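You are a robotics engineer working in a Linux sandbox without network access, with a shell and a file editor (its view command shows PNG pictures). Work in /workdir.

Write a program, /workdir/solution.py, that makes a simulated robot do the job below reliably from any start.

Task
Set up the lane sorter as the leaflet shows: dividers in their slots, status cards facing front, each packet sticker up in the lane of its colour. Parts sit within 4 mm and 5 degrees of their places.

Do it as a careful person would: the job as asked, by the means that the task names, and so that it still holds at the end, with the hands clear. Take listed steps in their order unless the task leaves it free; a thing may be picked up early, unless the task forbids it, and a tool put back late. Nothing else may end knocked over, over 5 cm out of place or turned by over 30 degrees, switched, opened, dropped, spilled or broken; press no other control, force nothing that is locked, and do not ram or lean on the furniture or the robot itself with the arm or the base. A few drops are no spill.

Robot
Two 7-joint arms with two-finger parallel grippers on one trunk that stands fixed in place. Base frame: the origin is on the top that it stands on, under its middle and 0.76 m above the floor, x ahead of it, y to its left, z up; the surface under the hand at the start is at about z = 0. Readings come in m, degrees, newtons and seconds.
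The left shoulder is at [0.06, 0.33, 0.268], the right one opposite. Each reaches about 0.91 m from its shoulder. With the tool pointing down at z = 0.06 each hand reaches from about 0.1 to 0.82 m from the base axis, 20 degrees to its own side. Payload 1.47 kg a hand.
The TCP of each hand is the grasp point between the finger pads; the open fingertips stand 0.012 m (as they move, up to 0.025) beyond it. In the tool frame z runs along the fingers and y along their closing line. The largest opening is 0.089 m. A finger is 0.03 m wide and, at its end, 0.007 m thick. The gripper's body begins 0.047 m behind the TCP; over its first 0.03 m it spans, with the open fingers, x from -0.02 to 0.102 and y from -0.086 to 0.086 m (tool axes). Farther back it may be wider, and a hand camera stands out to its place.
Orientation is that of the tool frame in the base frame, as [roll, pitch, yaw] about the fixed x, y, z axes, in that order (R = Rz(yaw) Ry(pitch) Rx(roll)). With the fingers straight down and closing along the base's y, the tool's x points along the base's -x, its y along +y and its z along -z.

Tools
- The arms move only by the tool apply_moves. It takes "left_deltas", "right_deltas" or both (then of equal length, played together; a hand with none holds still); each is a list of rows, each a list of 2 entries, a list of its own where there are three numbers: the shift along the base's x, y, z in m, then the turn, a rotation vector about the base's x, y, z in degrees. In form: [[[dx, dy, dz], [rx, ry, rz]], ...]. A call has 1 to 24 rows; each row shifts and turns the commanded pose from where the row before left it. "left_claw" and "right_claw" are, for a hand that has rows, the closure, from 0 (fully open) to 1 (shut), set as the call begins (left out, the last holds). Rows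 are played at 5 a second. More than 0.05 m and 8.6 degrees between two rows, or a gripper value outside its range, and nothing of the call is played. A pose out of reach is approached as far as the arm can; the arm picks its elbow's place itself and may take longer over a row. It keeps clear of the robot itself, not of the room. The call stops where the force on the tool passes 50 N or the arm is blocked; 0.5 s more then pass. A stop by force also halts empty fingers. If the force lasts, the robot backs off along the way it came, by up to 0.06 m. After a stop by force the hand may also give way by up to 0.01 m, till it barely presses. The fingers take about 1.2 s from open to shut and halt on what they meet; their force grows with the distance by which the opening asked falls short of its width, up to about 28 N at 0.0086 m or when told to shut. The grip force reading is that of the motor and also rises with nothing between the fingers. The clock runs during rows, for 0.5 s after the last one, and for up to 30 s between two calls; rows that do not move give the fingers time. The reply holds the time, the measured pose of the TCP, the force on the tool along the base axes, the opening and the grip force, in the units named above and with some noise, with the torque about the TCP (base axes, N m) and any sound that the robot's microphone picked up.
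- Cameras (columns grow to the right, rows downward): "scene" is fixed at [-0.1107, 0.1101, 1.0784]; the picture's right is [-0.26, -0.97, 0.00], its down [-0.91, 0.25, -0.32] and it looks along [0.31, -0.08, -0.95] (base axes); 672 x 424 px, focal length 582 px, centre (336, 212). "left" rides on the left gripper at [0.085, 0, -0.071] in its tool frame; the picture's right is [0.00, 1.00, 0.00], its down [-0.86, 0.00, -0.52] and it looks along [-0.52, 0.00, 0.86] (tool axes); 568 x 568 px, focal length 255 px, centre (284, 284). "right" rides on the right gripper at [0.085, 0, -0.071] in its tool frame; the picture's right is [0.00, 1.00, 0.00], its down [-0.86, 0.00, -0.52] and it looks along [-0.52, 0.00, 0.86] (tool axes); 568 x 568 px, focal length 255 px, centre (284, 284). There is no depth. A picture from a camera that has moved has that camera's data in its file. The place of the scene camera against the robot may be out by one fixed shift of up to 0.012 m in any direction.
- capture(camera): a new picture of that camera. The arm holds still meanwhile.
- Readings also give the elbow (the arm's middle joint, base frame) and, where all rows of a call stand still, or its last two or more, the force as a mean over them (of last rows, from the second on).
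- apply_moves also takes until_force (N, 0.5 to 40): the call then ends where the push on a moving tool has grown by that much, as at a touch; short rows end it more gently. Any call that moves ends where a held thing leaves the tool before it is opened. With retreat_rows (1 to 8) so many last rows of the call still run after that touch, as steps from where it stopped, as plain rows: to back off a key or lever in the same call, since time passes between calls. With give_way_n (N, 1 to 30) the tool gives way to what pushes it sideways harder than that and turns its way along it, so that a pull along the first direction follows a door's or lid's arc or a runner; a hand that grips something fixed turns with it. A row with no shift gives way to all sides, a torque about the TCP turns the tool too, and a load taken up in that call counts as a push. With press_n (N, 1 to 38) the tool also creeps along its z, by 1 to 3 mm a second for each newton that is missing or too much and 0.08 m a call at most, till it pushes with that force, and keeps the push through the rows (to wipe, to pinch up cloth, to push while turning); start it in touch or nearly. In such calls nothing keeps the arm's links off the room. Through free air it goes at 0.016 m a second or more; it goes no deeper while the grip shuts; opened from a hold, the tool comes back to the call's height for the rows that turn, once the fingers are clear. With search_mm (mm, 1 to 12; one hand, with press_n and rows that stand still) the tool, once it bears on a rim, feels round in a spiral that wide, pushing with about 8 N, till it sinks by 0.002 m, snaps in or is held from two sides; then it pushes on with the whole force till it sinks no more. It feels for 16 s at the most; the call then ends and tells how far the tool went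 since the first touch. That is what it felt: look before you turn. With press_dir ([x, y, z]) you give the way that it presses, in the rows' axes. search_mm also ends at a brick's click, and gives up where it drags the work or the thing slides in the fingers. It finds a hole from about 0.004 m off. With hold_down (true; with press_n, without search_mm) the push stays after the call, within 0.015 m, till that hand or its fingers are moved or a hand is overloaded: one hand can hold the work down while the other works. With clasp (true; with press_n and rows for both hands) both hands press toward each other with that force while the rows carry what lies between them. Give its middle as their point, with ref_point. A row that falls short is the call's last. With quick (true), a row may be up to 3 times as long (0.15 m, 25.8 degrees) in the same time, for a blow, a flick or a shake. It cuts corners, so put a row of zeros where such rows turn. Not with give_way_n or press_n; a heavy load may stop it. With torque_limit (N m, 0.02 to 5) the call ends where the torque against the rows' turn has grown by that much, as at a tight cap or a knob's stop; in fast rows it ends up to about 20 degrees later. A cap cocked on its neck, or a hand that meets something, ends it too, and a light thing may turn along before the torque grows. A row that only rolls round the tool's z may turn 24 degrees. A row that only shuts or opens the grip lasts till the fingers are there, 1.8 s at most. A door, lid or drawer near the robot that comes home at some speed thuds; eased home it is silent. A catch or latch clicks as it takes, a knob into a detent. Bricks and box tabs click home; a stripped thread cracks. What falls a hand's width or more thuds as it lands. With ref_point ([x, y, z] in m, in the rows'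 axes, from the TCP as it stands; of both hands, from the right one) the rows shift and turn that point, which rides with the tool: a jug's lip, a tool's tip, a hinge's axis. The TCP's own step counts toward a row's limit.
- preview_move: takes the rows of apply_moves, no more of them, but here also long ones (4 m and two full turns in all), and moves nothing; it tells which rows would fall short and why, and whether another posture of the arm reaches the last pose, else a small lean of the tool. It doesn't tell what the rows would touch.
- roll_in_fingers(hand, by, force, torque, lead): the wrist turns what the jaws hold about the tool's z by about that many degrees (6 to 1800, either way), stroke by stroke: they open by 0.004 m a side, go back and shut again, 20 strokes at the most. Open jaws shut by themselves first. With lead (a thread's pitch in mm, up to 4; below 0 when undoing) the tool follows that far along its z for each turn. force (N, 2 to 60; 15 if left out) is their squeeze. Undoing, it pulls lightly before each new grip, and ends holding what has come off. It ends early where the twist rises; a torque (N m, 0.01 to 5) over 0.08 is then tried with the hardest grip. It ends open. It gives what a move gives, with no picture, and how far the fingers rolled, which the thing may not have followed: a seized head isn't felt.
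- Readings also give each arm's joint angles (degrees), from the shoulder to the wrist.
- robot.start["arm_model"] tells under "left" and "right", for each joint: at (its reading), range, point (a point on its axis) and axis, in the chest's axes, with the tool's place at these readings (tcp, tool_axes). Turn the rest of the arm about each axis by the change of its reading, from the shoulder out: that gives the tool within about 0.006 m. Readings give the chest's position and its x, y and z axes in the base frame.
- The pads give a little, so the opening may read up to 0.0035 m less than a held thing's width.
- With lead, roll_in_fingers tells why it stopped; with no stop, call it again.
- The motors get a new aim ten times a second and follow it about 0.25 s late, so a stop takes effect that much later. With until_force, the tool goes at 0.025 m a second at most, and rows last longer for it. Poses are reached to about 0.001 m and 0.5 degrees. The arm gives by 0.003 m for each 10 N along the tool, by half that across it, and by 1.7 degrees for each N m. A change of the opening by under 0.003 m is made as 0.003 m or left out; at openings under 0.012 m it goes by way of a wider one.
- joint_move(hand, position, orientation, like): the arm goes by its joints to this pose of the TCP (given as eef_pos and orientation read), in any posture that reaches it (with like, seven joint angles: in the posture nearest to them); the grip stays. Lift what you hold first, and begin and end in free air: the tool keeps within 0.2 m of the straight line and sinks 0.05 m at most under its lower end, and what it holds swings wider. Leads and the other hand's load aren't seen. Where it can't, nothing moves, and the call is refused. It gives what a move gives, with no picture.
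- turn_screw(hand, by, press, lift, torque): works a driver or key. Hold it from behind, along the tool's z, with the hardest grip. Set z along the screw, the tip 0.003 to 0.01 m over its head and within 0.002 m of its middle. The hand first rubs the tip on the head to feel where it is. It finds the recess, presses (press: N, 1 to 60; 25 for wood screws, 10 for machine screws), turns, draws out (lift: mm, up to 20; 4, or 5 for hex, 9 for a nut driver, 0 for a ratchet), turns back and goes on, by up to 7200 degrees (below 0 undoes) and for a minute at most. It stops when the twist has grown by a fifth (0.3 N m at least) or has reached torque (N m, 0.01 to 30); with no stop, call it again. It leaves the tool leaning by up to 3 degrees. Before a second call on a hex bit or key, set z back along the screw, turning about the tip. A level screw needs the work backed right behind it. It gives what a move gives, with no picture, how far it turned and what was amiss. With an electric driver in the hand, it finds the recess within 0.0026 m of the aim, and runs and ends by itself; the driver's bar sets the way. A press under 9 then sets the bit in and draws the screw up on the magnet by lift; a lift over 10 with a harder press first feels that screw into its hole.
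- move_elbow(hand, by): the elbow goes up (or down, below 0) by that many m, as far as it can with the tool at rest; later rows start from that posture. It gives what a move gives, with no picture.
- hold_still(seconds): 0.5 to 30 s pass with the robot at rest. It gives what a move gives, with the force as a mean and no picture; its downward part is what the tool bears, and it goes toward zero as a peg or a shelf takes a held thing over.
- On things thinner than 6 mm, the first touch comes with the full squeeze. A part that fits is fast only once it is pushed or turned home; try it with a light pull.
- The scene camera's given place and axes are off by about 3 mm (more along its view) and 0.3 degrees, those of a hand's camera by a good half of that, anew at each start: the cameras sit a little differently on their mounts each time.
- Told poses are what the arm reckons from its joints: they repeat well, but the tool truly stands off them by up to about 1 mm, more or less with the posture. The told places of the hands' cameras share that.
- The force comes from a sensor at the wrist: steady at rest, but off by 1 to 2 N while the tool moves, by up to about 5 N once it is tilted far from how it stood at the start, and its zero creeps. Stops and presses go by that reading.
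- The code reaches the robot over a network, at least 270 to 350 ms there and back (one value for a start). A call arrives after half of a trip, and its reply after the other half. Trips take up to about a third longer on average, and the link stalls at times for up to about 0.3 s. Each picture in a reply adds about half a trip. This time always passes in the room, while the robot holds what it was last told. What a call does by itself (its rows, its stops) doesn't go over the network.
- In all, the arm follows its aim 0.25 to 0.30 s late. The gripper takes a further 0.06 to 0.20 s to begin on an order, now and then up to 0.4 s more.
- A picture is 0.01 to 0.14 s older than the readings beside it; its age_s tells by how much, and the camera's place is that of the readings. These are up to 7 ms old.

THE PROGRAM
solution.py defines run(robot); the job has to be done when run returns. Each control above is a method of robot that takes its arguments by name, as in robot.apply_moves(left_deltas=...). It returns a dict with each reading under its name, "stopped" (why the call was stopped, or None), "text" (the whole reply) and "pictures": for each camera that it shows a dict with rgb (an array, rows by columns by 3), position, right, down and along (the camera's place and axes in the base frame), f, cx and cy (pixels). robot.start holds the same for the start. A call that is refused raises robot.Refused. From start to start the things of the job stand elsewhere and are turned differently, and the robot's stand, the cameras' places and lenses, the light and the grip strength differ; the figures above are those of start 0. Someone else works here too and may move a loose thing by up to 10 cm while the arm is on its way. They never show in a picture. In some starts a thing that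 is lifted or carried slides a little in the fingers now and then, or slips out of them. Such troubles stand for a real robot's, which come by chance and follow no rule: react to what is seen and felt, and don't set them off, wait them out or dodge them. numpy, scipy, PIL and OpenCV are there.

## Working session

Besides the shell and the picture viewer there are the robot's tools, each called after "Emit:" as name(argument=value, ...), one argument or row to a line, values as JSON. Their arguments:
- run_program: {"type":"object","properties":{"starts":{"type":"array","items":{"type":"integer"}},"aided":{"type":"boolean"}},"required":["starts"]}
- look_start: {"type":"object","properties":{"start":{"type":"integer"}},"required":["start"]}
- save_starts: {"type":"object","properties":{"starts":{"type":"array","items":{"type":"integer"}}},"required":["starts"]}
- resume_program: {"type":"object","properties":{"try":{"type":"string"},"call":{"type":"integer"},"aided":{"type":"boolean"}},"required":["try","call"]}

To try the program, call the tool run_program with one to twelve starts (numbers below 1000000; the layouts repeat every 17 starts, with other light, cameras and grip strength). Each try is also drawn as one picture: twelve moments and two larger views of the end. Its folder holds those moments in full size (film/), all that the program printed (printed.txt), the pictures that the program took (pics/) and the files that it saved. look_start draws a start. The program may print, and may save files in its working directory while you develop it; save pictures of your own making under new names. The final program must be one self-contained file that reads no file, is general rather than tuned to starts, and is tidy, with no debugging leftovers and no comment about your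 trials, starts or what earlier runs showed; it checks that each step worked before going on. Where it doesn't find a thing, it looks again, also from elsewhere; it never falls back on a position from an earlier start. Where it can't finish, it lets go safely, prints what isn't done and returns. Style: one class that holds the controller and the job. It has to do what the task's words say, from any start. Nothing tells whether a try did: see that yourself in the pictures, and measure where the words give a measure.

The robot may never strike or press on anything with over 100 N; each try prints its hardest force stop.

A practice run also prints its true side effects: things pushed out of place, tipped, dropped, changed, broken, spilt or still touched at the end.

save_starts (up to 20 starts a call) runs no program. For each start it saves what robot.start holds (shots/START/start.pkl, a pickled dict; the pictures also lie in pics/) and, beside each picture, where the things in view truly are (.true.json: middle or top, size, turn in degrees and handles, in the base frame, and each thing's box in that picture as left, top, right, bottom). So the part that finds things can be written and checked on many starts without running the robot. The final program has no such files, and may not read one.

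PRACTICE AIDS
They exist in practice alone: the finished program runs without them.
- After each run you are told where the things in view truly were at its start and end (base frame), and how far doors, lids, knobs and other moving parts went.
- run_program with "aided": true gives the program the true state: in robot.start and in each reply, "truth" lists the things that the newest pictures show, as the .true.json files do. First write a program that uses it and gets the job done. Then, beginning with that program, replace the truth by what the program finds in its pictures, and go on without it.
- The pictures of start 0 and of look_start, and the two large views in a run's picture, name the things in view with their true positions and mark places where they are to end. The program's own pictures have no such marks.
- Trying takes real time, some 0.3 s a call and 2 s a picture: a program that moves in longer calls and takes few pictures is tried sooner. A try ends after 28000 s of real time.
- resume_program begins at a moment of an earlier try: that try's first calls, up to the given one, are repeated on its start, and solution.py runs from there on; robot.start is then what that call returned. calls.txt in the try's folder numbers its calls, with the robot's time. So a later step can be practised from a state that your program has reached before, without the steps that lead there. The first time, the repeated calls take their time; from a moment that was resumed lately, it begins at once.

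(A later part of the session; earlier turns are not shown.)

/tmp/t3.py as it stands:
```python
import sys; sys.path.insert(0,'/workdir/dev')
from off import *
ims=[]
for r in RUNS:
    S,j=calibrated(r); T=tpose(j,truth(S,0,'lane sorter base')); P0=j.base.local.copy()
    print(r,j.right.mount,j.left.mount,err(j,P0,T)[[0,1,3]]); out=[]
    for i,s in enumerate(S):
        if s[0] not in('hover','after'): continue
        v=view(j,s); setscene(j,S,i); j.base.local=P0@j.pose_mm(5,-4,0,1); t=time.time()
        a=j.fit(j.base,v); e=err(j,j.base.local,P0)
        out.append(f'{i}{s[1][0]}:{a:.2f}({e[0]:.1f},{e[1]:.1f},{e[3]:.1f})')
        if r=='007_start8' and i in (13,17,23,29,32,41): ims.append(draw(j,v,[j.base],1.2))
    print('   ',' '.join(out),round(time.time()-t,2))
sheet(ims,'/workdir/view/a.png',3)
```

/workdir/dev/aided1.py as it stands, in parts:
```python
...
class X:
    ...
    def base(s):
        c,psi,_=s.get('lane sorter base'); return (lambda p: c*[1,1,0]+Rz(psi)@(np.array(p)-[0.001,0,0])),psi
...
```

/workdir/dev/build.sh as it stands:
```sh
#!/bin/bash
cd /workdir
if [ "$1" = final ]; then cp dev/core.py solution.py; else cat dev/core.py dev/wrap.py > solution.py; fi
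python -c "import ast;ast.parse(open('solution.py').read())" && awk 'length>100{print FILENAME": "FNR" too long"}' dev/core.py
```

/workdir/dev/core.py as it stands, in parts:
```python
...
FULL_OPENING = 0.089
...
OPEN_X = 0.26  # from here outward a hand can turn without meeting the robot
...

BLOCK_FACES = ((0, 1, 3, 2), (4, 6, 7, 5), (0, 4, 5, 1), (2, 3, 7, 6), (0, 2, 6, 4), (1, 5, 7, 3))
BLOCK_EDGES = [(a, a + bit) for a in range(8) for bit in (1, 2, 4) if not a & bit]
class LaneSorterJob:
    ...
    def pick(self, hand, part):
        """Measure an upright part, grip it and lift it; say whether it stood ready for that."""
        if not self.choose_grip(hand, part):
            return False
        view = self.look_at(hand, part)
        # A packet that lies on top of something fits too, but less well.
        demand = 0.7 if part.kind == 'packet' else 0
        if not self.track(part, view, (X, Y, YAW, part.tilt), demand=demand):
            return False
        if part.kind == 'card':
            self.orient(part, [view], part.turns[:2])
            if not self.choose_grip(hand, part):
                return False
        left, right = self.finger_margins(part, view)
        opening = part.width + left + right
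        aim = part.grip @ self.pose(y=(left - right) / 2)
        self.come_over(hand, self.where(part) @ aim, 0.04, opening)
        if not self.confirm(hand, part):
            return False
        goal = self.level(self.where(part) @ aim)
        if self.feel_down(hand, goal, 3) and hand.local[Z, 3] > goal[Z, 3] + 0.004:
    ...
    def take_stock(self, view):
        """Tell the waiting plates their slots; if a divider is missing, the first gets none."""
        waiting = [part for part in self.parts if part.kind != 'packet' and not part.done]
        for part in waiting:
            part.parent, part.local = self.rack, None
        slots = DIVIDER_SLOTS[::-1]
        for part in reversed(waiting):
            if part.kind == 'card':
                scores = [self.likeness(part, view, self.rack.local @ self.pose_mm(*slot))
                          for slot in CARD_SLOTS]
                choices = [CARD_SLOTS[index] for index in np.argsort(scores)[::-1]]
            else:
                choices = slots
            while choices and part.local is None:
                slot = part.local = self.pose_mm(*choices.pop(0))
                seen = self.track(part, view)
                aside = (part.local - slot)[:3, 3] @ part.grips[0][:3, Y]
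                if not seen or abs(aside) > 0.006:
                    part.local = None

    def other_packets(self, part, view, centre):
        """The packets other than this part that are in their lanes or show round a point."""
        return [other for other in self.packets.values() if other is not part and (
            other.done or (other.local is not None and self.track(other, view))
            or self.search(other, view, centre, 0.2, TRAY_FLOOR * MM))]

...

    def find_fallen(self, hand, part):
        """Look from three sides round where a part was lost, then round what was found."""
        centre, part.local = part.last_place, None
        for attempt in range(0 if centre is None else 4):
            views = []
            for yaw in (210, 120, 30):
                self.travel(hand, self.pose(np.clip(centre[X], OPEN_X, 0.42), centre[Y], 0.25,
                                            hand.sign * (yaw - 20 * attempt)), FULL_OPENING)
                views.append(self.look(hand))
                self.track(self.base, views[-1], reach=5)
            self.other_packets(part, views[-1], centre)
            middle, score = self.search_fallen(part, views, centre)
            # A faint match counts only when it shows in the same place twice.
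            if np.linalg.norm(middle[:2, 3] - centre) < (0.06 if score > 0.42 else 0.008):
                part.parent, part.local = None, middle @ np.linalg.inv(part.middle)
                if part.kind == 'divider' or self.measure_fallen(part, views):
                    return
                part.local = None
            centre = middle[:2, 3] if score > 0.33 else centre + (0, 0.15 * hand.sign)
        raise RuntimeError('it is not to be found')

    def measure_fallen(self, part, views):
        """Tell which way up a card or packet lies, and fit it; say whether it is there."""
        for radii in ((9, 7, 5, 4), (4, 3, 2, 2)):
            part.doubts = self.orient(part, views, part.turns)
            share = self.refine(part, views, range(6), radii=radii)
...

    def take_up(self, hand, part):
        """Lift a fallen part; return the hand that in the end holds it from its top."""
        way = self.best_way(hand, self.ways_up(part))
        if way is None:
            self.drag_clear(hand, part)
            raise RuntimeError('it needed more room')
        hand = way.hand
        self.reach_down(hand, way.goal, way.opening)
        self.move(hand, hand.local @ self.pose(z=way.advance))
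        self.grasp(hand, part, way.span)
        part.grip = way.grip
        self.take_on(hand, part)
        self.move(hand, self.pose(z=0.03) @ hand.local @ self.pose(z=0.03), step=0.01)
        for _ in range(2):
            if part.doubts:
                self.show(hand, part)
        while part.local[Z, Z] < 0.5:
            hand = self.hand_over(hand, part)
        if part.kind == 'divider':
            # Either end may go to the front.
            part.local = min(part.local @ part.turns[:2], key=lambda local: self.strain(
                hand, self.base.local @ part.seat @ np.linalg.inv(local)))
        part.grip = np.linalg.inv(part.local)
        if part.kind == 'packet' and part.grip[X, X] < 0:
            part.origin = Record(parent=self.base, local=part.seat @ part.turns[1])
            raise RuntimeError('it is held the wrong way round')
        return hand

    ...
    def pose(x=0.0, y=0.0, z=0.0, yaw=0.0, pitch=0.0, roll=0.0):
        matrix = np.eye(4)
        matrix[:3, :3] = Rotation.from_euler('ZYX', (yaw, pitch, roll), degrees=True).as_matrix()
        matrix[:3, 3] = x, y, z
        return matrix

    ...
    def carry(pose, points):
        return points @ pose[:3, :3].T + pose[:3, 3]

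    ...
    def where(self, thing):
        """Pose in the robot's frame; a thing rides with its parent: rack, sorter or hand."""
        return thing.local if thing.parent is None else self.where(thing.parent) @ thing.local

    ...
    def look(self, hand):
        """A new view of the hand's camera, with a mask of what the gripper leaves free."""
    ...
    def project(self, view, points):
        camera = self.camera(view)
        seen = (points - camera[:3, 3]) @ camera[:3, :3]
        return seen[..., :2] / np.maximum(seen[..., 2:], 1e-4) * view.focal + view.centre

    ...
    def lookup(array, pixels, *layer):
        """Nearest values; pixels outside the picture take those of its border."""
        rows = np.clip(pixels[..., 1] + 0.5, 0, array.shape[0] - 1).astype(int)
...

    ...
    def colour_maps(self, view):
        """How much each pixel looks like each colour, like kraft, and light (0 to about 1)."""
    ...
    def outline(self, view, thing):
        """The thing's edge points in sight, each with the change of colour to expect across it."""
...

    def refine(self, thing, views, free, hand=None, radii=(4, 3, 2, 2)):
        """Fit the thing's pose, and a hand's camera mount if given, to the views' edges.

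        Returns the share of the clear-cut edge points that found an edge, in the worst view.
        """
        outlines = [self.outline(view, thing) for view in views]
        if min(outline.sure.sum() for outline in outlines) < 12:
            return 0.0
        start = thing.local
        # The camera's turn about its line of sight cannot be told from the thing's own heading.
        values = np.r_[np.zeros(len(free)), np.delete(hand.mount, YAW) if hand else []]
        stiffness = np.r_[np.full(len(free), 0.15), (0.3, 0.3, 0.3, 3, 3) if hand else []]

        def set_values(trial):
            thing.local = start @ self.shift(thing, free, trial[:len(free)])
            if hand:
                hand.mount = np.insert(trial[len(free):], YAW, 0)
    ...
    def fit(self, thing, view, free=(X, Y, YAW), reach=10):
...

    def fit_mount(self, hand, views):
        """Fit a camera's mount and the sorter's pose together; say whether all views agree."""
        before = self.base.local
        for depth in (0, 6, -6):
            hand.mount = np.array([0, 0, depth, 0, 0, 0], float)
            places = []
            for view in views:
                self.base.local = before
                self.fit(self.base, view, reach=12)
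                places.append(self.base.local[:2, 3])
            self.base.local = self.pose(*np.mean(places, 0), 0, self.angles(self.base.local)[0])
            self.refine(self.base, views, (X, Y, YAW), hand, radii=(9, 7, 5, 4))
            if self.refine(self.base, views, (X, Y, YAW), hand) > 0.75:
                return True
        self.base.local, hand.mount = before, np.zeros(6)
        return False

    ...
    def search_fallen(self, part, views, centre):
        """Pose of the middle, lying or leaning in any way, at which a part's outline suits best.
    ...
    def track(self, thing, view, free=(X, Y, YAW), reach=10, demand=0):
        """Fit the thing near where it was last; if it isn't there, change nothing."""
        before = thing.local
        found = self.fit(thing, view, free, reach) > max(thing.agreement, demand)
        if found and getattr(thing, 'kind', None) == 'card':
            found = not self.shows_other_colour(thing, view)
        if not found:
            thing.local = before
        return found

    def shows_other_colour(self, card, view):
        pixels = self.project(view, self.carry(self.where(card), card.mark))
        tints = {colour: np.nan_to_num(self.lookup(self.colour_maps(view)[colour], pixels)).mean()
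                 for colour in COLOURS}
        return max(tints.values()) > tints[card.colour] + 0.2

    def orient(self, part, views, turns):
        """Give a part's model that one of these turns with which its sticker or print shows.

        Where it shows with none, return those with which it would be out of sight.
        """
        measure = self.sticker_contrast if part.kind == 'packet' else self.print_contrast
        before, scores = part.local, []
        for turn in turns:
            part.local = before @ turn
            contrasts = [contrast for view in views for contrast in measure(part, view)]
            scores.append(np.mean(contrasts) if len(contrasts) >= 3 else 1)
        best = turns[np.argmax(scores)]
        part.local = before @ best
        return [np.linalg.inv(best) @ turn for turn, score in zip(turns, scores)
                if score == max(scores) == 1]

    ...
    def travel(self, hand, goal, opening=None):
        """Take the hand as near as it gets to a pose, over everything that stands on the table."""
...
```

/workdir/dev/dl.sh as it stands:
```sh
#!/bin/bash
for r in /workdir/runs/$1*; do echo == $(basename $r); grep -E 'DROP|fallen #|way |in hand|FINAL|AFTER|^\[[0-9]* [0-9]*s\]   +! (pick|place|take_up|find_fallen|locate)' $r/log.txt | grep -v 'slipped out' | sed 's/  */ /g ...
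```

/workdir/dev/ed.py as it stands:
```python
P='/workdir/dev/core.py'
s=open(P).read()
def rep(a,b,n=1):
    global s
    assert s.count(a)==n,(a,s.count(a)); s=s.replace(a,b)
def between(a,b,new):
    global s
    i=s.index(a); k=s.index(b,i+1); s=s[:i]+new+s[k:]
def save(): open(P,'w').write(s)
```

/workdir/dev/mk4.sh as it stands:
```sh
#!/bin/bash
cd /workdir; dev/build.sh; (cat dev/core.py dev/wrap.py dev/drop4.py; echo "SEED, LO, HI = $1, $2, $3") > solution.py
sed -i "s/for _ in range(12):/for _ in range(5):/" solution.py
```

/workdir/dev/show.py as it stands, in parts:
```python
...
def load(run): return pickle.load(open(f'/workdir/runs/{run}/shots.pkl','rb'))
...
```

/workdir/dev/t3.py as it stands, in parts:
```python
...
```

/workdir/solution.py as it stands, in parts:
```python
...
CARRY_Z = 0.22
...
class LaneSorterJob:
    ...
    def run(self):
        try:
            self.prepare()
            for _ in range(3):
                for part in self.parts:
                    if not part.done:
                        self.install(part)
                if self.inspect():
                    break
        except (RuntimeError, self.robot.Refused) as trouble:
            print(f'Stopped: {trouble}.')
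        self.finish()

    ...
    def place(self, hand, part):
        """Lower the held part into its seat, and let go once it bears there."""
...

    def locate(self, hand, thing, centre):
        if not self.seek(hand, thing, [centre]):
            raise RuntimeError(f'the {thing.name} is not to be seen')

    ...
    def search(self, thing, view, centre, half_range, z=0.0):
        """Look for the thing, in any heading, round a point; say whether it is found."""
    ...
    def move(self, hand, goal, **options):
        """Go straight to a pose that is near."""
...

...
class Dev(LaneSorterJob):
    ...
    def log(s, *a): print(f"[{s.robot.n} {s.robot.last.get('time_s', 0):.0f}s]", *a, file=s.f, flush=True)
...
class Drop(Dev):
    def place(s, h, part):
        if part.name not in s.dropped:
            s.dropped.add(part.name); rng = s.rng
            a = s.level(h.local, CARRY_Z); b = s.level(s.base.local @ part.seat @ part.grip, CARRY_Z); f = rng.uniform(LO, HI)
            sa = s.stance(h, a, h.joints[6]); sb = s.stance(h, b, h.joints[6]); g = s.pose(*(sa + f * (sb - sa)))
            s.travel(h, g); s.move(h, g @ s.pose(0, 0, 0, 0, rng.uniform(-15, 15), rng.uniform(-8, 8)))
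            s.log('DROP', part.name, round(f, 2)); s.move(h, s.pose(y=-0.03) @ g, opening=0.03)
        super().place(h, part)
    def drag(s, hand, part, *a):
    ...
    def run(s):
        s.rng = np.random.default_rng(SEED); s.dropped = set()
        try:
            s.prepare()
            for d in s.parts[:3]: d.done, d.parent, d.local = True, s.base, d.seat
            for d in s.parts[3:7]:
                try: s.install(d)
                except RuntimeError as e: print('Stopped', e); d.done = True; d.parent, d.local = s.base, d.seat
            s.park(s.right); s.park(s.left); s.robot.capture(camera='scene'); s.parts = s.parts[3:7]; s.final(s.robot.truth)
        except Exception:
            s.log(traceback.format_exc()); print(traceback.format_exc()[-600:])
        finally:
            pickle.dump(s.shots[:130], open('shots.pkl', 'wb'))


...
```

View /workdir/view/a.png

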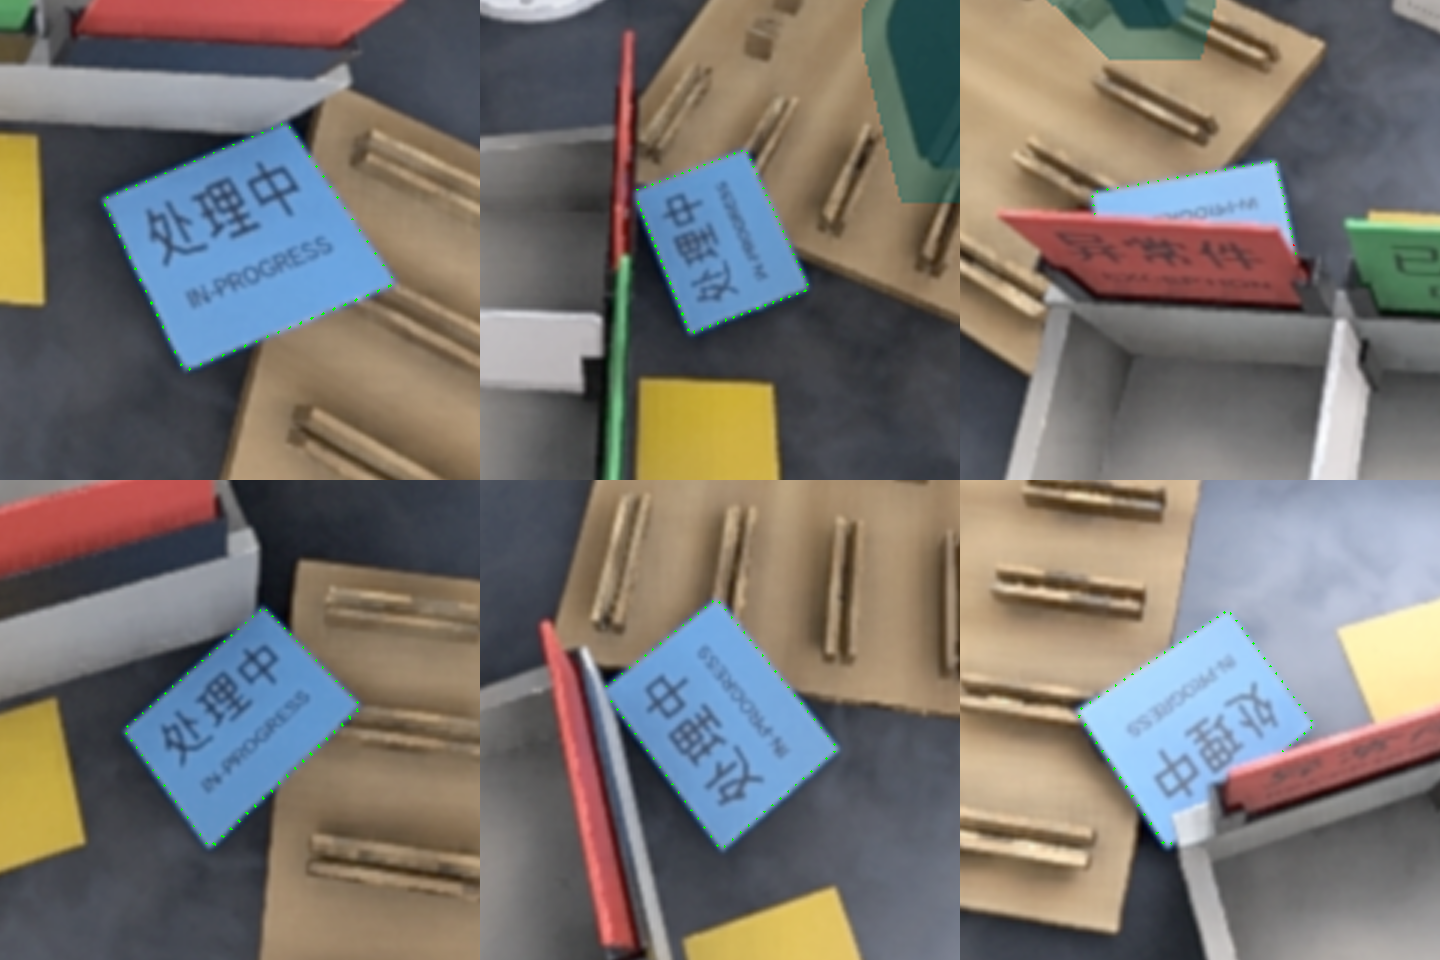

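```bash
cd /workdir/dev; python - <<'EOF'
import ed; from ed import *
rep("""        if found and getattr(thing, 'kind', None) == 'card':
            found = not self.shows_other_colour(thing, view)
""","")
between("    def shows_other_colour","    def orient(self",'''    def has_its_colour(self, card, view):
        pixels = self.project(view, self.carry(self.where(card), card.mark))
        return np.nansum(self.lookup(self.colour_maps(view)[card.colour], pixels) - 0.1) > 0

''')
rep("""                seen = self.track(part, view)
                aside =""","""                seen = self.track(part, view) and (
                    part.kind != 'card' or self.has_its_colour(part, view))
                aside =""")
rep("""            if part.kind == 'card':
                self.orient(part, [view], part.turns[:2])
        if not seen:""","""            if part.kind == 'card':
                seen = seen and self.has_its_colour(part, view)
                self.orient(part, [view], part.turns[:2])
        if not seen:""")
between("    def find_fallen(self","    def take_up(self",'''    def find_fallen(self, hand, part):
        """Look from three sides round where a part was lost, then round what was found."""
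        centre, part.parent, part.local = part.last_place, None, None
        for attempt in range(0 if centre is None else 4):
            views = []
            for yaw in (210, 120, 30):
                self.travel(hand, self.pose(np.clip(centre[X], OPEN_X, 0.42), centre[Y], 0.25,
                                            hand.sign * (yaw - 20 * attempt)), FULL_OPENING)
                views.append(self.look(hand))
                self.track(self.base, views[-1], reach=5)
            self.other_packets(part, views[-1], centre)
            middle, score = self.search_fallen(part, views, centre)
            part.local = middle @ np.linalg.inv(part.middle)
            for radii in () if part.kind == 'divider' else (WIDE_RADII, RADII):
                part.doubts = self.orient(part, views, part.turns)
                score = self.refine(part, views, range(6), radii=radii)
            # A faint match counts only when it shows in the same place twice.
            leeway = 0.06 if score > 0.42 else 0.008 if score > 0.2 else 0
            if np.linalg.norm(middle[:2, 3] - centre) < leeway:
                return
            centre = middle[:2, 3] if score > 0.33 else centre + (0, 0.15 * hand.sign)
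            part.local = None
        raise RuntimeError('it is not to be found')

''')
rep("hand=None, radii=(4, 3, 2, 2)):","hand=None, radii=RADII):")
rep("hand, radii=(9, 7, 5, 4))","hand, WIDE_RADII)")
rep("""BLOCK_FACES = (""","""# How far (pixels) from a model's edge the picture's is looked for, in each round of a fit.
WIDE_RADII, RADII = (9, 7, 5, 4), (4, 3, 2, 2)
BLOCK_FACES = (""")
rep("""        if min(outline.sure.sum() for outline in outlines) < 12:
            return 0.0
""","""        outlines = [outline for outline in outlines if outline.sure.sum() >= 12]
        if len(outlines) < min(len(views), 2):
            return 0.0
""")
save()
EOF
./mk4.sh 1 0.0 1.0
```

```text
(no output)
```

Emit:
resume_program(
  try="027_start62",
  call=149,
  aided=true,
)

```text
start 62: the program ran to its end; ended at 1901 s after 988 calls; force stops 0; side effects: none; picture: runs/038_start62/film.png
truly, at the start (base frame, m): lane sorter base middle [0.232, -0.04, 0.053], turned -63.0 degrees; short lane divider middle [0.29, 0.405, 0.042], turned -90.0 degrees; short lane divider middle [0.29, 0.36, 0.042], turned -90.0 degrees; short lane divider middle [0.29, 0.315, 0.042], turned -90.0 degrees; yellow status card middle [0.265, 0.242, 0.039], turned -90.0 degrees; blue status card middle [0.365, 0.242, 0.039], turned -90.0 degrees; green status card middle [0.215, 0.242, 0.039], turned -90.0 degrees; red status card middle [0.315, 0.242, 0.039], turned -90.0 degrees; yellow-stickered packet middle [0.39, -0.432, 0.024], turned -94.0 degrees; blue-stickered packet middle [0.241, -0.335, 0.02], turned -94.0 degrees; green-stickered packet middle [0.235, -0.42, 0.022], turned -94.0 degrees; red-stickered packet middle [0.397, -0.346, 0.027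], turned -94.0 degrees; lane sorter leaflet middle [0.531, -0.023, 0.133], turned -88.0 degrees; divider rack middle [0.29, 0.31, 0.014], turned -90.0 degrees; status card middle [0.602, 0.378, 0.033], turned -91.0 degrees; left end divider middle [0.445, 0.494, 0.045], turned -91.0 degrees
truly, at the end (base frame, m): lane sorter base middle [0.232, -0.04, 0.053], turned -63.0 degrees; short lane divider middle [0.188, 0.045, 0.047], turned -63.0 degrees; short lane divider middle [0.231, -0.04, 0.047], turned -63.0 degrees; short lane divider middle [0.275, -0.124, 0.047], turned -63.0 degrees; yellow status card middle [0.415, 0.101, 0.001], turned -61.0 degrees; blue status card middle [0.446, 0.033, 0.002], turned 180.0 degrees; green status card middle [0.291, -0.17, 0.015], turned -65.0 degrees; red status card middle [0.35, 0.18, 0.014], turned -108.0 degrees; yellow-stickered packet middle [0.39, -0.432, 0.024], turned -94.0 degrees; blue-stickered packet middle [0.241, -0.335, 0.02], turned -94.0 degrees; green-stickered packet middle [0.235, -0.42, 0.022], turned -94.0 degrees; red-stickered packet middle [0.397, -0.346, 0.027], turned -94.0 degrees; tall carton middle [0.319, 0.753, 0.143], turned -97.0 degrees; status card middle [0.388, -0.585, 0.033], turned -90.0 degrees; status card middle [0.188, -0.585, 0.033], turned -90.0 degrees; left end divider middle [0.445, 0.494, 0.045], turned -91.0 degrees
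Lanes from left to right: yellow, blue, green, red
The yellow card: it slipped out of the fingers.
The yellow card: it slipped out of the fingers.
The yellow card: it needed more room.
The yellow card: the grip missed.
solution.py:1533: UserWarning: Gimbal lock detected. Setting third angle to zero since it is not possible to uniquely determine all angles.
  s.log('  ' * s.depth, f'fallen #{views[0].index} {sc:.2f}', s.carry(np.linalg.inv(s.base.local) @ P, np.zeros(3)) * 1000, s.angles(np.linalg.inv(s.base.local) @ P), s.terr(part, T).rsplit(' ', 1)[0]); part.parent, part.local = k
The yellow card: the grip missed.
Stopped the yellow card will not go to its seat
The blue card: it slipped out of the fingers.
The blue card: it needed more room.
The blue card: it needed more room.
The blue card: the grip missed.
The blue card: it is not to be found.
Stopped the blue card will not go to its seat
The green card: it slipped out of the fingers.
The green card: there is no room to get at it.
The green card: it needed more room.
The green card: the grip missed.
The green card: the grip missed.
Stopped the green card will not go to its seat
The red card: it slipped out of the fingers.
The red card: it needed more room.
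The red card: it needed more room.
The red card: it needed more room.
The red card: it needed more room.
Stopped the red card will not go to its seat
```

```bash
cd /workdir/dev; ./dl.sh 038 | grep -v -E 'fallen #|! take_up' | awk '!s[substr($0,index($0,"]"))]++' | cut -c1-100| head -44; grep -A14 -m1 '> take_up' ../runs/038_start62/log.txt | cut -c1-130;  grep -B5 -m1 'grip missed' ../runs/038_start62/log.txt | cut -c1-130
```

```text
== 038_start62
[99] DROP yellow card 0.51
[102] DROP lies [127. 40. 1.] -4 tilt 90
[149] way 0 None
[151] way 5 ('left', 'open', 0, array([326., 55., 27.]), array([-150., 0., 0.]))
[160] AFTER DRAG err [-0.5 0.8 -0.2] 143.2
[162] DROP lies [168. 35. 1.] -4 tilt 90
[198] way 3 ('left', 'open', 66, array([374., 45., 14.]), array([114., -1., 0.]))
[207] DROP lies [167. 35. 1.] -4 tilt 90
[274] DROP blue card 0.95
[277] DROP lies [159. -38. 2.] 242 tilt 91
[325] way 9 ('left', 'open', 0, array([377., -1., 28.]), array([-120., 0., 0.]))
[334] AFTER DRAG err [-0.2 1.5 -0.3] -159.4
[336] DROP lies [193. -56. 2.] 242 tilt 91
[373] way 8 ('left', 'open', 0, array([452., -1., 28.]), array([120., 0., 0.]))
[381] AFTER DRAG err [-1.1 1.3 -0.9] 173.5
[383] DROP lies [225. -34. 2.] 243 tilt 91
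[419] way 3 ('left', 'open', 74, array([471., 34., 15.]), array([180., 2., -1.]))
[428] DROP lies [225. -33. 2.] 243 tilt 91
[503] ! find_fallen it is not to be found
[526] DROP green card 0.83
[529] DROP lies [ 30. -143. 15.] -2 tilt 90
[604] DROP lies [ 28. -144. 15.] -2 tilt 90
[642] way 1 ('left', 'open', 0, array([ 326., -166., 39.]), array([30., 0., 0.]))
[651] AFTER DRAG err [ 1.4 2.9 -0.3] 66.6
[653] DROP lies [ -12. -142. 15.] -2 tilt 90
[691] way 6 ('left', 'open', 74, array([ 296., -193., 24.]), array([115., -0., -1.]))
[701] DROP lies [ -8. -143. 15.] -2 tilt 90
[743] way 6 ('left', 'open', 74, array([ 299., -192., 24.]), array([115., -1., -1.]))
[774] DROP red card 0.03
[777] DROP lies [205. 143. 14.] -47 tilt 90
[819] way 30 ('left', 'open', 0, array([349., 182., 40.]), array([180., 0., 0.]))
[827] AFTER DRAG err [-11.8 -32.1 19.6] 90.9
[871] way 31 ('left', 'open', 0, array([349., 181., 39.]), array([180., 0., 0.]))
[879] AFTER DRAG err [-11.2 -32. 18.4] 94.0
[881] DROP lies [206. 142. 14.] -46 tilt 90
[932] AFTER DRAG err [-10.9 -32.6 18.2] 93.0
[934] DROP lies [206. 141. 14.] -45 tilt 90
[976] way 30 ('left', 'open', 0, array([349., 181., 39.]), array([180., 0., 0.]))
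[985] AFTER DRAG err [-11.2 -33. 18. ] 94.4
[988] FINAL yc:[-143.1 99.9 104. ] -2.0 bc:[-139.8 79.6 103. ] 117.0 gc:[90.4 95.1 90. ] 2.0 rc:[-12
[149 443s]   > take_up left yellow card
[149 443s]      way 0 None
[149 443s]     > drag_clear left yellow card
[151 443s]        way 5 ('left', 'open', 0, array([326.,  55.,  27.]), array([-150.,    0.,    0.]))
[154 459s]        go l [326.  55. 220. 210.   0.   0.] off [-0.9  1.1 -1.4] gap 88.7 F [0.1 0.1 0.4] q [ 59 -17 -12 135  -4  61  7
[155 461s]        go l [326.  55. 173. 210.   0.   0.] off [0.1 0.  0.2] gap 0.0 F [0.2 0.1 0.4] q [ 58 -13 -12 140  -3  53  78] e
[157 469s]        go l [326.  55.  23. 210.   0.   0.] off [ 0.4 -0.9  3.8] gap 0.0 F [0.5 0.1 0.9] q [ 57   8 -10 147   3  25  74
[158 473s]        go l [364.  68.  27. 210.   0.   0.] off [0.3 0.6 0. ] gap 0.0 F [-0.6 -0.8  3.8] q [ 53  11 -11 143   5  26  68
[159 474s]        go l [364.  68. 220. 210.   0.   0.] off [-0.9  0.6 -2. ] gap 0.0 F [ 0.5 -0.2 -0.1] q [ 52 -13 -10 132  -3  61 
[160 474s] AFTER DRAG err [-0.5  0.8 -0.2] 143.2
[160 474s]     ! take_up it needed more room
[160 474s]   > put_back left
[160 474s]   > put_back right
[162 476s] DROP lies [168.  35.   1.] -4 tilt 90
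[162 476s]   > seek left rack
[201 540s]      go l [375.  44. 164. 114.  -1.   0.] off [ 0.2 -0.3 -0.2] gap 65.9 F [-0.5 -0.4  0.3] q [ 61  -3 -19 131  -2  53 -
[202 546s]      go l [374.  45.  14. 114.  -1.   0.] off [ 0.2  0.8 39. ] gap 65.9 F [0.6 0.  0.6] q [ 65  11 -22 138   7  34 -30]
[203 547s]      go l [374.  46.  54. 113.  -1.   0.] off [-0.3 -1.1 -0.3] gap 65.9 F [ 0.3 -0.1  0.5] q [ 65  10 -22 137   7  34 -
[204 549s]      go l [374.  45.  54. 113.  -1.   0.] off [ 0.   0.2 -0.1] gap 48.1 F [0.4 0.  0.4] q [ 65  10 -22 137   7  34 -30]
[205 550s]      go l [374.  45.  54. 113.  -1.   0.] off [0. 0. 0.] gap 65.9 F [ 0.5 -0.2  0.4] q [ 65  10 -22 137   7  34 -30] ez
[205 550s]     ! take_up the grip missed
```

```bash
cd /workdir/dev; grep -B4 'take_up the grip missed' ../runs/038_start62/log.txt | grep -v '^--' | tail -15 | cut -c1-118
```

```text
[423 912s]      go l [471.  34.  15. 180.   2.  -1.] off [-3.  -0.2 54.4] gap 73.9 F [ 0.2 -0.1  0.5] q [  7  22  31 1
[424 914s]      go l [468.  33.  73. 180.   2.  -0.] off [ 0.2  0.7 -0.8] gap 73.9 F [ 0.2 -0.1  1. ] q [  6  22  31 1
[425 916s]      go l [468.  34.  72. 180.   2.  -0.] off [0. 0. 0.] gap 48.1 F [ 0.1 -0.1  0.9] q [  6  22  31 121 -19
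[426 918s]      go l [468.  34.  72. 180.   2.  -0.] off [ 0.   0.  -0.1] gap 73.9 F [ 0.3 -0.1  0.9] q [  6  22  31 1
[426 918s]     ! take_up the grip missed
[696 1418s]      go l [ 296. -193.   24.  115.   -0.   -1.] off [1.  0.6 8.4] gap 73.9 F [0.3 0.1 1.7] q [ 62  35   5 
[697 1419s]      go l [ 297. -192.   36.  115.   -0.   -1.] off [-0.6  0.3 -0.3] gap 73.9 F [ 0.1 -0.4  0.8] q [ 62  3
[698 1421s]      go l [ 296. -192.   36.  115.   -0.   -1.] off [-0.2 -1.9  3.5] gap 48.5 F [-0.7 -0.5  5.3] q [ 62  3
[699 1423s]      go l [ 296. -194.   39.  115.    0.   -0.] off [0.  0.1 0.2] gap 73.9 F [ 0.2 -0.2  0.8] q [ 61  34  
[699 1423s]     ! take_up the grip missed
[748 1511s]      go l [ 299. -192.   24.  115.   -1.   -1.] off [-0.2 -1.2  8.9] gap 73.9 F [0.3 0.5 1.8] q [ 61  36  
[749 1512s]      go l [ 299. -194.   36.  115.   -1.   -1.] off [-0.5  0.6 -0.1] gap 73.9 F [-0.2 -0.3  0.5] q [ 61  3
[750 1514s]      go l [ 298. -193.   36.  115.   -1.   -1.] off [ 0.  -1.8  3.3] gap 48.5 F [-0.4 -0.4  4.9] q [ 61  3
[751 1516s]      go l [ 298. -195.   40.  115.   -1.   -1.] off [0.1 0.1 0. ] gap 73.9 F [ 0.2 -0.1  0.7] q [ 61  35  
[751 1516s]     ! take_up the grip missed
```

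```bash
cd /workdir/dev; rm ../runs/037*/shots.pkl; ./mk4.sh 1 0.0 1.0; python - <<'EOF'
s=open('/workdir/solution.py').read()
a=s.index("            s.travel(h, g); s.move(h, g @ s.pose(0, 0, 0, 0, rng.uniform(-15"); b=s.index("        super().place(h, part)",a)
s=s[:a]+"            g = s.pose(0.48, 0.30, 0.1, 180, 0, 35 * (-1) ** len(s.dropped)); s.travel(h, g); s.log('DROP', part.name); s.move(h, g @ s.pose(z=0.01), opening=0.07); s.move(h, g @ s.pose(z=0.05))\n"+s[b:]
s=s.replace("for d in s.parts[3:7]:","for d in s.parts[3:5]:").replace("for _ in range(5):\n            hand","for _ in range(3):\n            hand")
open('/workdir/solution.py','w').write(s)
EOF
```

```text
(no output)
```

Emit:
resume_program(
  try="027_start62",
  call=149,
  aided=true,
)

```text
start 62: the program ran to its end; ended at 852 s after 358 calls; force stops 3, the hardest at 63 N; side effects: carton yellow tape was pushed out of place; picture: runs/039_start62/film.png
truly, at the start (base frame, m): lane sorter base middle [0.232, -0.04, 0.053], turned -63.0 degrees; short lane divider middle [0.29, 0.405, 0.042], turned -90.0 degrees; short lane divider middle [0.29, 0.36, 0.042], turned -90.0 degrees; short lane divider middle [0.29, 0.315, 0.042], turned -90.0 degrees; yellow status card middle [0.265, 0.242, 0.039], turned -90.0 degrees; blue status card middle [0.365, 0.242, 0.039], turned -90.0 degrees; green status card middle [0.215, 0.242, 0.039], turned -90.0 degrees; red status card middle [0.315, 0.242, 0.039], turned -90.0 degrees; yellow-stickered packet middle [0.39, -0.432, 0.024], turned -94.0 degrees; blue-stickered packet middle [0.241, -0.335, 0.02], turned -94.0 degrees; green-stickered packet middle [0.235, -0.42, 0.022], turned -94.0 degrees; red-stickered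 packet middle [0.397, -0.346, 0.027], turned -94.0 degrees; lane sorter leaflet middle [0.531, -0.023, 0.133], turned -88.0 degrees; divider rack middle [0.29, 0.31, 0.014], turned -90.0 degrees; status card middle [0.602, 0.378, 0.033], turned -91.0 degrees; left end divider middle [0.445, 0.494, 0.045], turned -91.0 degrees
truly, at the end (base frame, m): lane sorter base middle [0.232, -0.04, 0.053], turned -63.0 degrees; short lane divider middle [0.188, 0.045, 0.047], turned -63.0 degrees; short lane divider middle [0.231, -0.04, 0.047], turned -63.0 degrees; short lane divider middle [0.275, -0.124, 0.047], turned -63.0 degrees; yellow status card middle [0.466, 0.304, 0.001], turned 20.0 degrees; blue status card middle [0.517, 0.304, 0.003], turned 0.0 degrees; green status card middle [0.215, 0.242, 0.039], turned -90.0 degrees; red status card middle [0.315, 0.242, 0.039], turned -90.0 degrees; yellow-stickered packet middle [0.39, -0.432, 0.024], turned -94.0 degrees; blue-stickered packet middle [0.241, -0.335, 0.02], turned -94.0 degrees; green-stickered packet middle [0.235, -0.42, 0.022], turned -94.0 degrees; red-stickered packet middle [0.397, -0.346, 0.027], turned -94.0 degrees; status card middle [0.388, -0.585, 0.033], turned -90.0 degrees; tall carton middle [0.304, 0.788, 0.142], turned -95.0 degrees; status card middle [0.188, -0.585, 0.033], turned -90.0 degrees; left end divider middle [0.445, 0.494, 0.045], turned -91.0 degrees
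Lanes from left to right: yellow, blue, green, red
The yellow card: it slipped out of the fingers.
The yellow card: the left arm met something on its way.
The yellow card: the left arm met something on its way.
Stopped the yellow card will not go to its seat
The blue card: it slipped out of the fingers.
The blue card: the left arm met something on its way.
The blue card: it is not to be found.
Stopped the blue card will not go to its seat
```

```bash
cd /workdir/dev; grep -B12 -m1 'met something on its way' ../runs/039_start62/log.txt | cut -c1-230; grep -n 'stopped' ../runs/039_start62/log.txt | grep -v 'changed by' | cut -c1-220
```

```text
[122 412s]        fit #24 green packet 0.12 d [-0.1  3.3  0.  -6.3  0.   0. ] err [ 802.3 -303.7   -0.5] 91.7
[122 412s]        fit #24 green packet 0.16 d [ 5.  -3.7  0.   3.2  0.   0. ] err [-841.4  325.2   -0.5] -86.8
[122 412s]       < search False
[122 412s]     > search red packet 
[122 412s]        fit #24 red packet 0.15 d [4.4 0.7 0.  0.3 0.  0. ] err [-114.1  614.     0. ] -3.7
[122 412s]        fit #24 red packet 0.24 d [-7.9 -3.8  0.   0.3  0.   0. ] err [  87.1 -630.1    0.1] -175.7
[122 412s]        fit #24 red packet 0.15 d [-0.2 -5.4  0.   4.3  0.   0. ] err [655.1  50.5   0. ] 94.3
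[122 412s]        fit #24 red packet 0.17 d [-1.8  0.6  0.  -6.4  0.   0. ] err [625.8 211.    0. ] 83.6
[122 412s]        fit #24 red packet 0.15 d [ 4.3  0.1  0.  -6.4  0.   0. ] err [ 579.3 -310.1    0. ] 127.6
[122 412s]       < search False
[122 412s]      fallen #22 0.21 [392.8 529.8  34. ] [-33.6   0.   19.4] err [-283.8 -162.7  -64.8]
[124 425s]      go l [340. 612. 250. 170.   0.   0.] off [ 22.3 -39.5   3.1] gap 88.3 F [0.5 0.2 0.7] q [ 26 -32 -54 129 -28  73 -58] ez 0.53 [-3 42] stopped in row 18 (left hand): the force on the tool passed its limit  
[124 425s]     ! find_fallen the left arm met something on its way
205:[124 425s]      go l [340. 612. 250. 170.   0.   0.] off [ 22.3 -39.5   3.1] gap 88.3 F [0.5 0.2 0.7] q [ 26 -32 -54 129 -28  73 -58] ez 0.53 [-3 42] stopped in row 18 (left hand): the force on the tool passed its li
331:[174 515s]      go l [420. 630. 250. 170.   0.   0.] off [ 16.2 -56.   -4.6] gap 88.3 F [ 0.4 -0.2 -0.2] q [ 13  -9 -42 122 -12  63 -66] ez 0.56 [ 6 36] stopped in row 19 (left hand): the force on the tool passed its
525:[272 688s]      go l [420. 720. 250. 150.   0.   0.] off [  -2.2 -113.5    5.7] gap 88.7 F [0.5 0.5 0.9] q [-28  -6 -10 119  -1  65  86] ez 0.56 [ 7 34] stopped in row 8 (left hand): the force on the tool passed its 
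681:[336 818s]      go l [420. 720. 250. 150.   0.   0.] off [  0.2 -88.5   2.5] gap 88.7 F [ 0.4 -0.1  0.6] q [-24  -2 -16 115   0  66  38] ez 0.56 [ 9 36] stopped in row 13 (left hand): the arm was blocked (hand on som
684:[339 822s]        go l [420. 720. 250. 150.   0.   0.] off [ -0.8 -91.4  48.9] gap 88.7 F [ 0.1 -0.1  1. ] q [-24  -3 -16 108   0  74  29] ez 0.56 [ 8 35] stopped in row 3 (left hand): the arm was blocked (hand on so
686:[343 826s]      go l [420. 720. 250.  60.   0.   0.] off [ -0.6 -91.9  47.8] gap 88.7 F [ 0.  -0.2 -0.5] q [-24  -3 -16 108   0  74  23] ez 0.56 [ 8 35] stopped in row 3 (left hand): the arm was blocked (hand on some
689:[346 830s]        go l [420. 720. 250. 420.   0.   0.] off [ -1.  -93.4  49.2] gap 88.7 F [0.1 0.4 0.6] q [-24  -3 -16 108   0  75  27] ez 0.56 [ 8 35] stopped in row 3 (left hand): the arm was blocked (hand on somet
691:[350 833s]      go l [420. 720. 250. 330.   0.   0.] off [ -0.4 -93.9  48.7] gap 88.7 F [0.2 0.1 0.8] q [-24  -3 -16 108   0  75  30] ez 0.56 [ 8 35] stopped in row 2 (left hand): the arm was blocked (hand on somethi
694:[353 837s]        go l [420. 720. 250. 330.   0.   0.] off [  1.1 -94.4  49.3] gap 88.7 F [0.  0.4 0.4] q [-24  -3 -16 108   1  74  37] ez 0.56 [ 8 35] stopped in row 3 (left hand): the arm was blocked (hand on somet
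```

```bash
cd /workdir/dev; ./dl.sh 039 | grep -E 'fallen #|lies' | head -8;  python t3.py 039_start62 yellow_card:19
```

```text
[75] DROP lies [369. 199. 1.] 84 tilt 90
[110] fallen #19 0.26 [252.3 191.3 42.7] [65.7 0. -7.5] err [-98.6 -56.6 55. ]
[122] fallen #22 0.21 [392.8 529.8 34. ] [-33.6 0. 19.4] err [-283.8 -162.7 -64.8]
[160] fallen #30 0.25 [252.5 191.2 41.4] [65.1 0. -7.5] err [-98.1 -57.4 53.6]
[172] fallen #33 0.22 [442.2 520.5 36.4] [146.1 6.1 -12.5] err [308.8 111.5 -19.5]
[207] DROP lies [410. 179. 3.] 63 tilt 91
[242] fallen #46 0.22 [258.7 377.1 50.9] [149.1 6.5 -19.1] err [110.6 225. 39.6]
[254] fallen #49 0.20 [336.9 524.8 30.9] [-10.4 29.8 -82.4] err [ -85.3 -130. 318. ]
yellow_card 0.26 [-102.4  -61.5   42.1] [ 3. -7. -0.] 111.0 90      0 0.18 [-102.1  -67.1   29.8] [  4.  -3. 170.]
```

View /workdir/view/a.png

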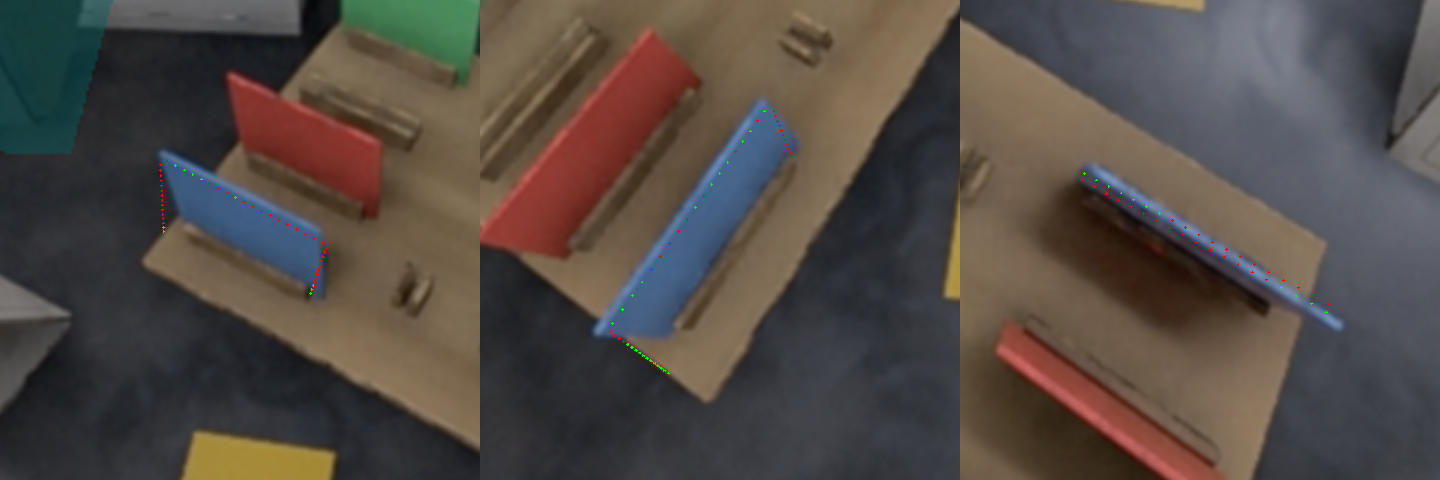

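```bash
cd /workdir/dev; grep -n "off_leaflet\|np.clip(centre\|np.clip(x, OPEN_X\|max(x, OPEN_X)\|0.15 \* hand.sign" core.py; python - <<'EOF'
import json,glob,numpy as np
for d in sorted(glob.glob('/workdir/shots/*'),key=lambda p:int(p.split('/')[-1]))[:17]:
    T={}
    for f in glob.glob(d+'/**/*.true.json',recursive=True):
        J=json.load(open(f)); J=J if isinstance(J,list) else J.get('things',J)
        for t in J: T[(t['name'],tuple(t.get('centre',())))]=t
    print(d.split('/')[-1],[(n[:9],c[:2],t['foot_top_z'][1]) for (n,c),t in T.items() if t.get('foot_top_z',[0,0])[1]>0.15 or n in('divider rack','packet tray')])
EOF
```

```text
136:                self.travel(hand, self.pose(max(x, OPEN_X), y + hand.sign * aside, z,
316:            self.travel(hand, self.pose(np.clip(x, OPEN_X, 0.42), y + hand.sign * aside, height,
344:            self.travel(hand, self.pose(max(x, OPEN_X), y + aside, CARRY_Z, yaw))
501:                self.travel(hand, self.pose(np.clip(centre[X], OPEN_X, 0.42), centre[Y], 0.25,
515:            centre = middle[:2, 3] if score > 0.33 else centre + (0, 0.15 * hand.sign)
1224:            off_leaflet = self.carry(np.linalg.inv(self.leaflet.local), middles)[:, X] < 0
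1225:            return off_leaflet * (np.exp(np.average(np.log(sides + 0.1), 1, weights)) - 0.1)
0 [('lane sort', (0.504, -0.038), 0.265), ('divider r', (0.3, 0.316), 0.027)]
1 [('lane sort', (0.513, -0.041), 0.265), ('packet tr', (0.326, -0.387), 0.014), ('divider r', (0.258, 0.316), 0.027)]
2 [('lane sort', (0.526, -0.121), 0.265), ('packet tr', (0.377, -0.483), 0.014), ('divider r', (0.272, 0.213), 0.027)]
3 [('lane sort', (0.549, 0.065), 0.265), ('divider r', (0.34, 0.41), 0.027)]
4 [('divider r', (0.38, 0.263), 0.027), ('lane sort', (0.571, -0.093), 0.265), ('packet tr', (0.407, -0.428), 0.014)]
5 [('divider r', (0.34, 0.36), 0.027), ('lane sort', (0.598, 0.031), 0.265)]
6 [('lane sort', (0.522, -0.031), 0.265), ('divider r', (0.29, 0.31), 0.027)]
7 [('divider r', (0.34, 0.31), 0.027), ('lane sort', (0.581, -0.03), 0.265)]
8 [('lane sort', (0.593, 0.002), 0.265), ('divider r', (0.34, 0.368), 0.027), ('packet tr', (0.332, -0.341), 0.014)]
9 [('divider r', (0.34, 0.36), 0.027), ('lane sort', (0.581, 0.035), 0.265)]
11 [('lane sort', (0.531, -0.023), 0.265), ('divider r', (0.29, 0.31), 0.027)]
12 [('lane sort', (0.58, -0.069), 0.265), ('divider r', (0.34, 0.26), 0.027), ('packet tr', (0.338, -0.43), 0.014)]
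13 [('lane sort', (0.513, 0.001), 0.265), ('divider r', (0.34, 0.36), 0.027)]
14 [('lane sort', (0.529, -0.006), 0.265), ('divider r', (0.29, 0.31), 0.027), ('packet tr', (0.379, -0.389), 0.014)]
15 [('lane sort', (0.539, 0.055), 0.265), ('divider r', (0.323, 0.409), 0.027), ('tall cart', (0.367, 0.845), 0.285)]
16 [('lane sort', (0.576, 0.007), 0.265), ('divider r', (0.34, 0.36), 0.027), ('packet tr', (0.389, -0.34), 0.014)]
```

```bash
cd /workdir/dev; python - <<'EOF'
import ed; from ed import *
rep("""            views = []
            for aside, z, yaw in ((0.06, 0.22, 30), (0, 0.28, 120), (-0.06, 0.22, 210)):
                self.travel(hand, self.pose(max(x, OPEN_X), y + hand.sign * aside, z,
                                            hand.sign * (yaw + 15 * attempt)))
                views.append(self.look(hand))
""","""            views = [self.look_down(hand, x, y + hand.sign * aside, z, yaw + 15 * attempt)
                     for aside, z, yaw in ((0.06, 0.22, 30), (0, 0.28, 120), (-0.06, 0.22, 210))]
""")
rep("""            self.travel(hand, self.pose(np.clip(x, OPEN_X, 0.42), y + hand.sign * aside, height,
                                        hand.sign * yaw))
            if self.search(thing, self.look(hand), (x, y), 0.24, z):
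""","""            view = self.look_down(hand, x, y + hand.sign * aside, height, yaw)
            if self.search(thing, view, (x, y), 0.24, z):
""")
rep("""            self.travel(hand, self.pose(max(x, OPEN_X), y + aside, CARRY_Z, yaw))
            view = self.look(hand)
""","""            view = self.look_down(hand, x, y + aside, CARRY_Z, yaw)
""")
rep("""    def locate(self, hand, thing, centre):""",'''    def look_down(self, hand, x, y, z, yaw, opening=None):
        """A view from above a point, or from as near to that as the free space allows."""
        middle = 0 if self.base.local is None else self.base.local[Y, 3]
        x, y = np.clip((x, y), (OPEN_X, middle - 0.48), (0.42, middle + 0.48))
        self.travel(hand, self.pose(x, y, z, hand.sign * yaw), opening)
        return self.look(hand)

    def locate(self, hand, thing, centre):''')
rep("""        for attempt in range(0 if centre is None else 4):
            views = []
            for yaw in (210, 120, 30):
                self.travel(hand, self.pose(np.clip(centre[X], OPEN_X, 0.42), centre[Y], 0.25,
                                            hand.sign * (yaw - 20 * attempt)), FULL_OPENING)
                views.append(self.look(hand))
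                self.track(self.base, views[-1], reach=5)
""","""        elsewhere = () if centre is None else ((0, 0.15), (0, -0.15), (0.12, 0), (-0.12, 0), (0, 0))
        for attempt, aside in enumerate(elsewhere):
            views = [self.look_down(hand, *centre, 0.25, yaw - 15 * attempt, FULL_OPENING)
                     for yaw in (210, 120, 30)]
            self.track(self.base, views[-1], reach=5)
""")
rep("centre + (0, 0.15 * hand.sign)","part.last_place + aside")
rep("""            off_leaflet = self.carry(np.linalg.inv(self.leaflet.local), middles)[:, X] < 0
""","""            behind, aside, _ = self.carry(np.linalg.inv(self.leaflet.local), middles).T
            off_leaflet = (behind < 0) | (np.abs(aside) > 0.21)
""")
save()
EOF
cat > mk5.sh <<'EOS'
#!/bin/bash
cd /workdir/dev; ./mk4.sh 1 0.0 1.0; python - <<'EOF'
s=open('/workdir/solution.py').read()
a=s.index("            s.travel(h, g); s.move(h, g @ s.pose(0, 0, 0, 0, rng.uniform(-15"); b=s.index("        super().place(h, part)",a)
s=s[:a]+"            g = s.pose(0.48, 0.30, 0.1, 180, 0, 35 * (-1) ** len(s.dropped)); s.travel(h, g); s.log('DROP', part.name); s.move(h, g @ s.pose(z=0.01), opening=0.07); s.move(h, g @ s.pose(z=0.05))\n"+s[b:]
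s=s.replace("for d in s.parts[3:7]:","for d in s.parts[3:5]:").replace("for _ in range(5):\n            hand","for _ in range(3):\n            hand")
open('/workdir/solution.py','w').write(s)
EOF
EOS
chmod +x mk5.sh; ./mk5.sh; rm -f ../runs/03[89]*/shots.pkl
```

```text
(no output)
```

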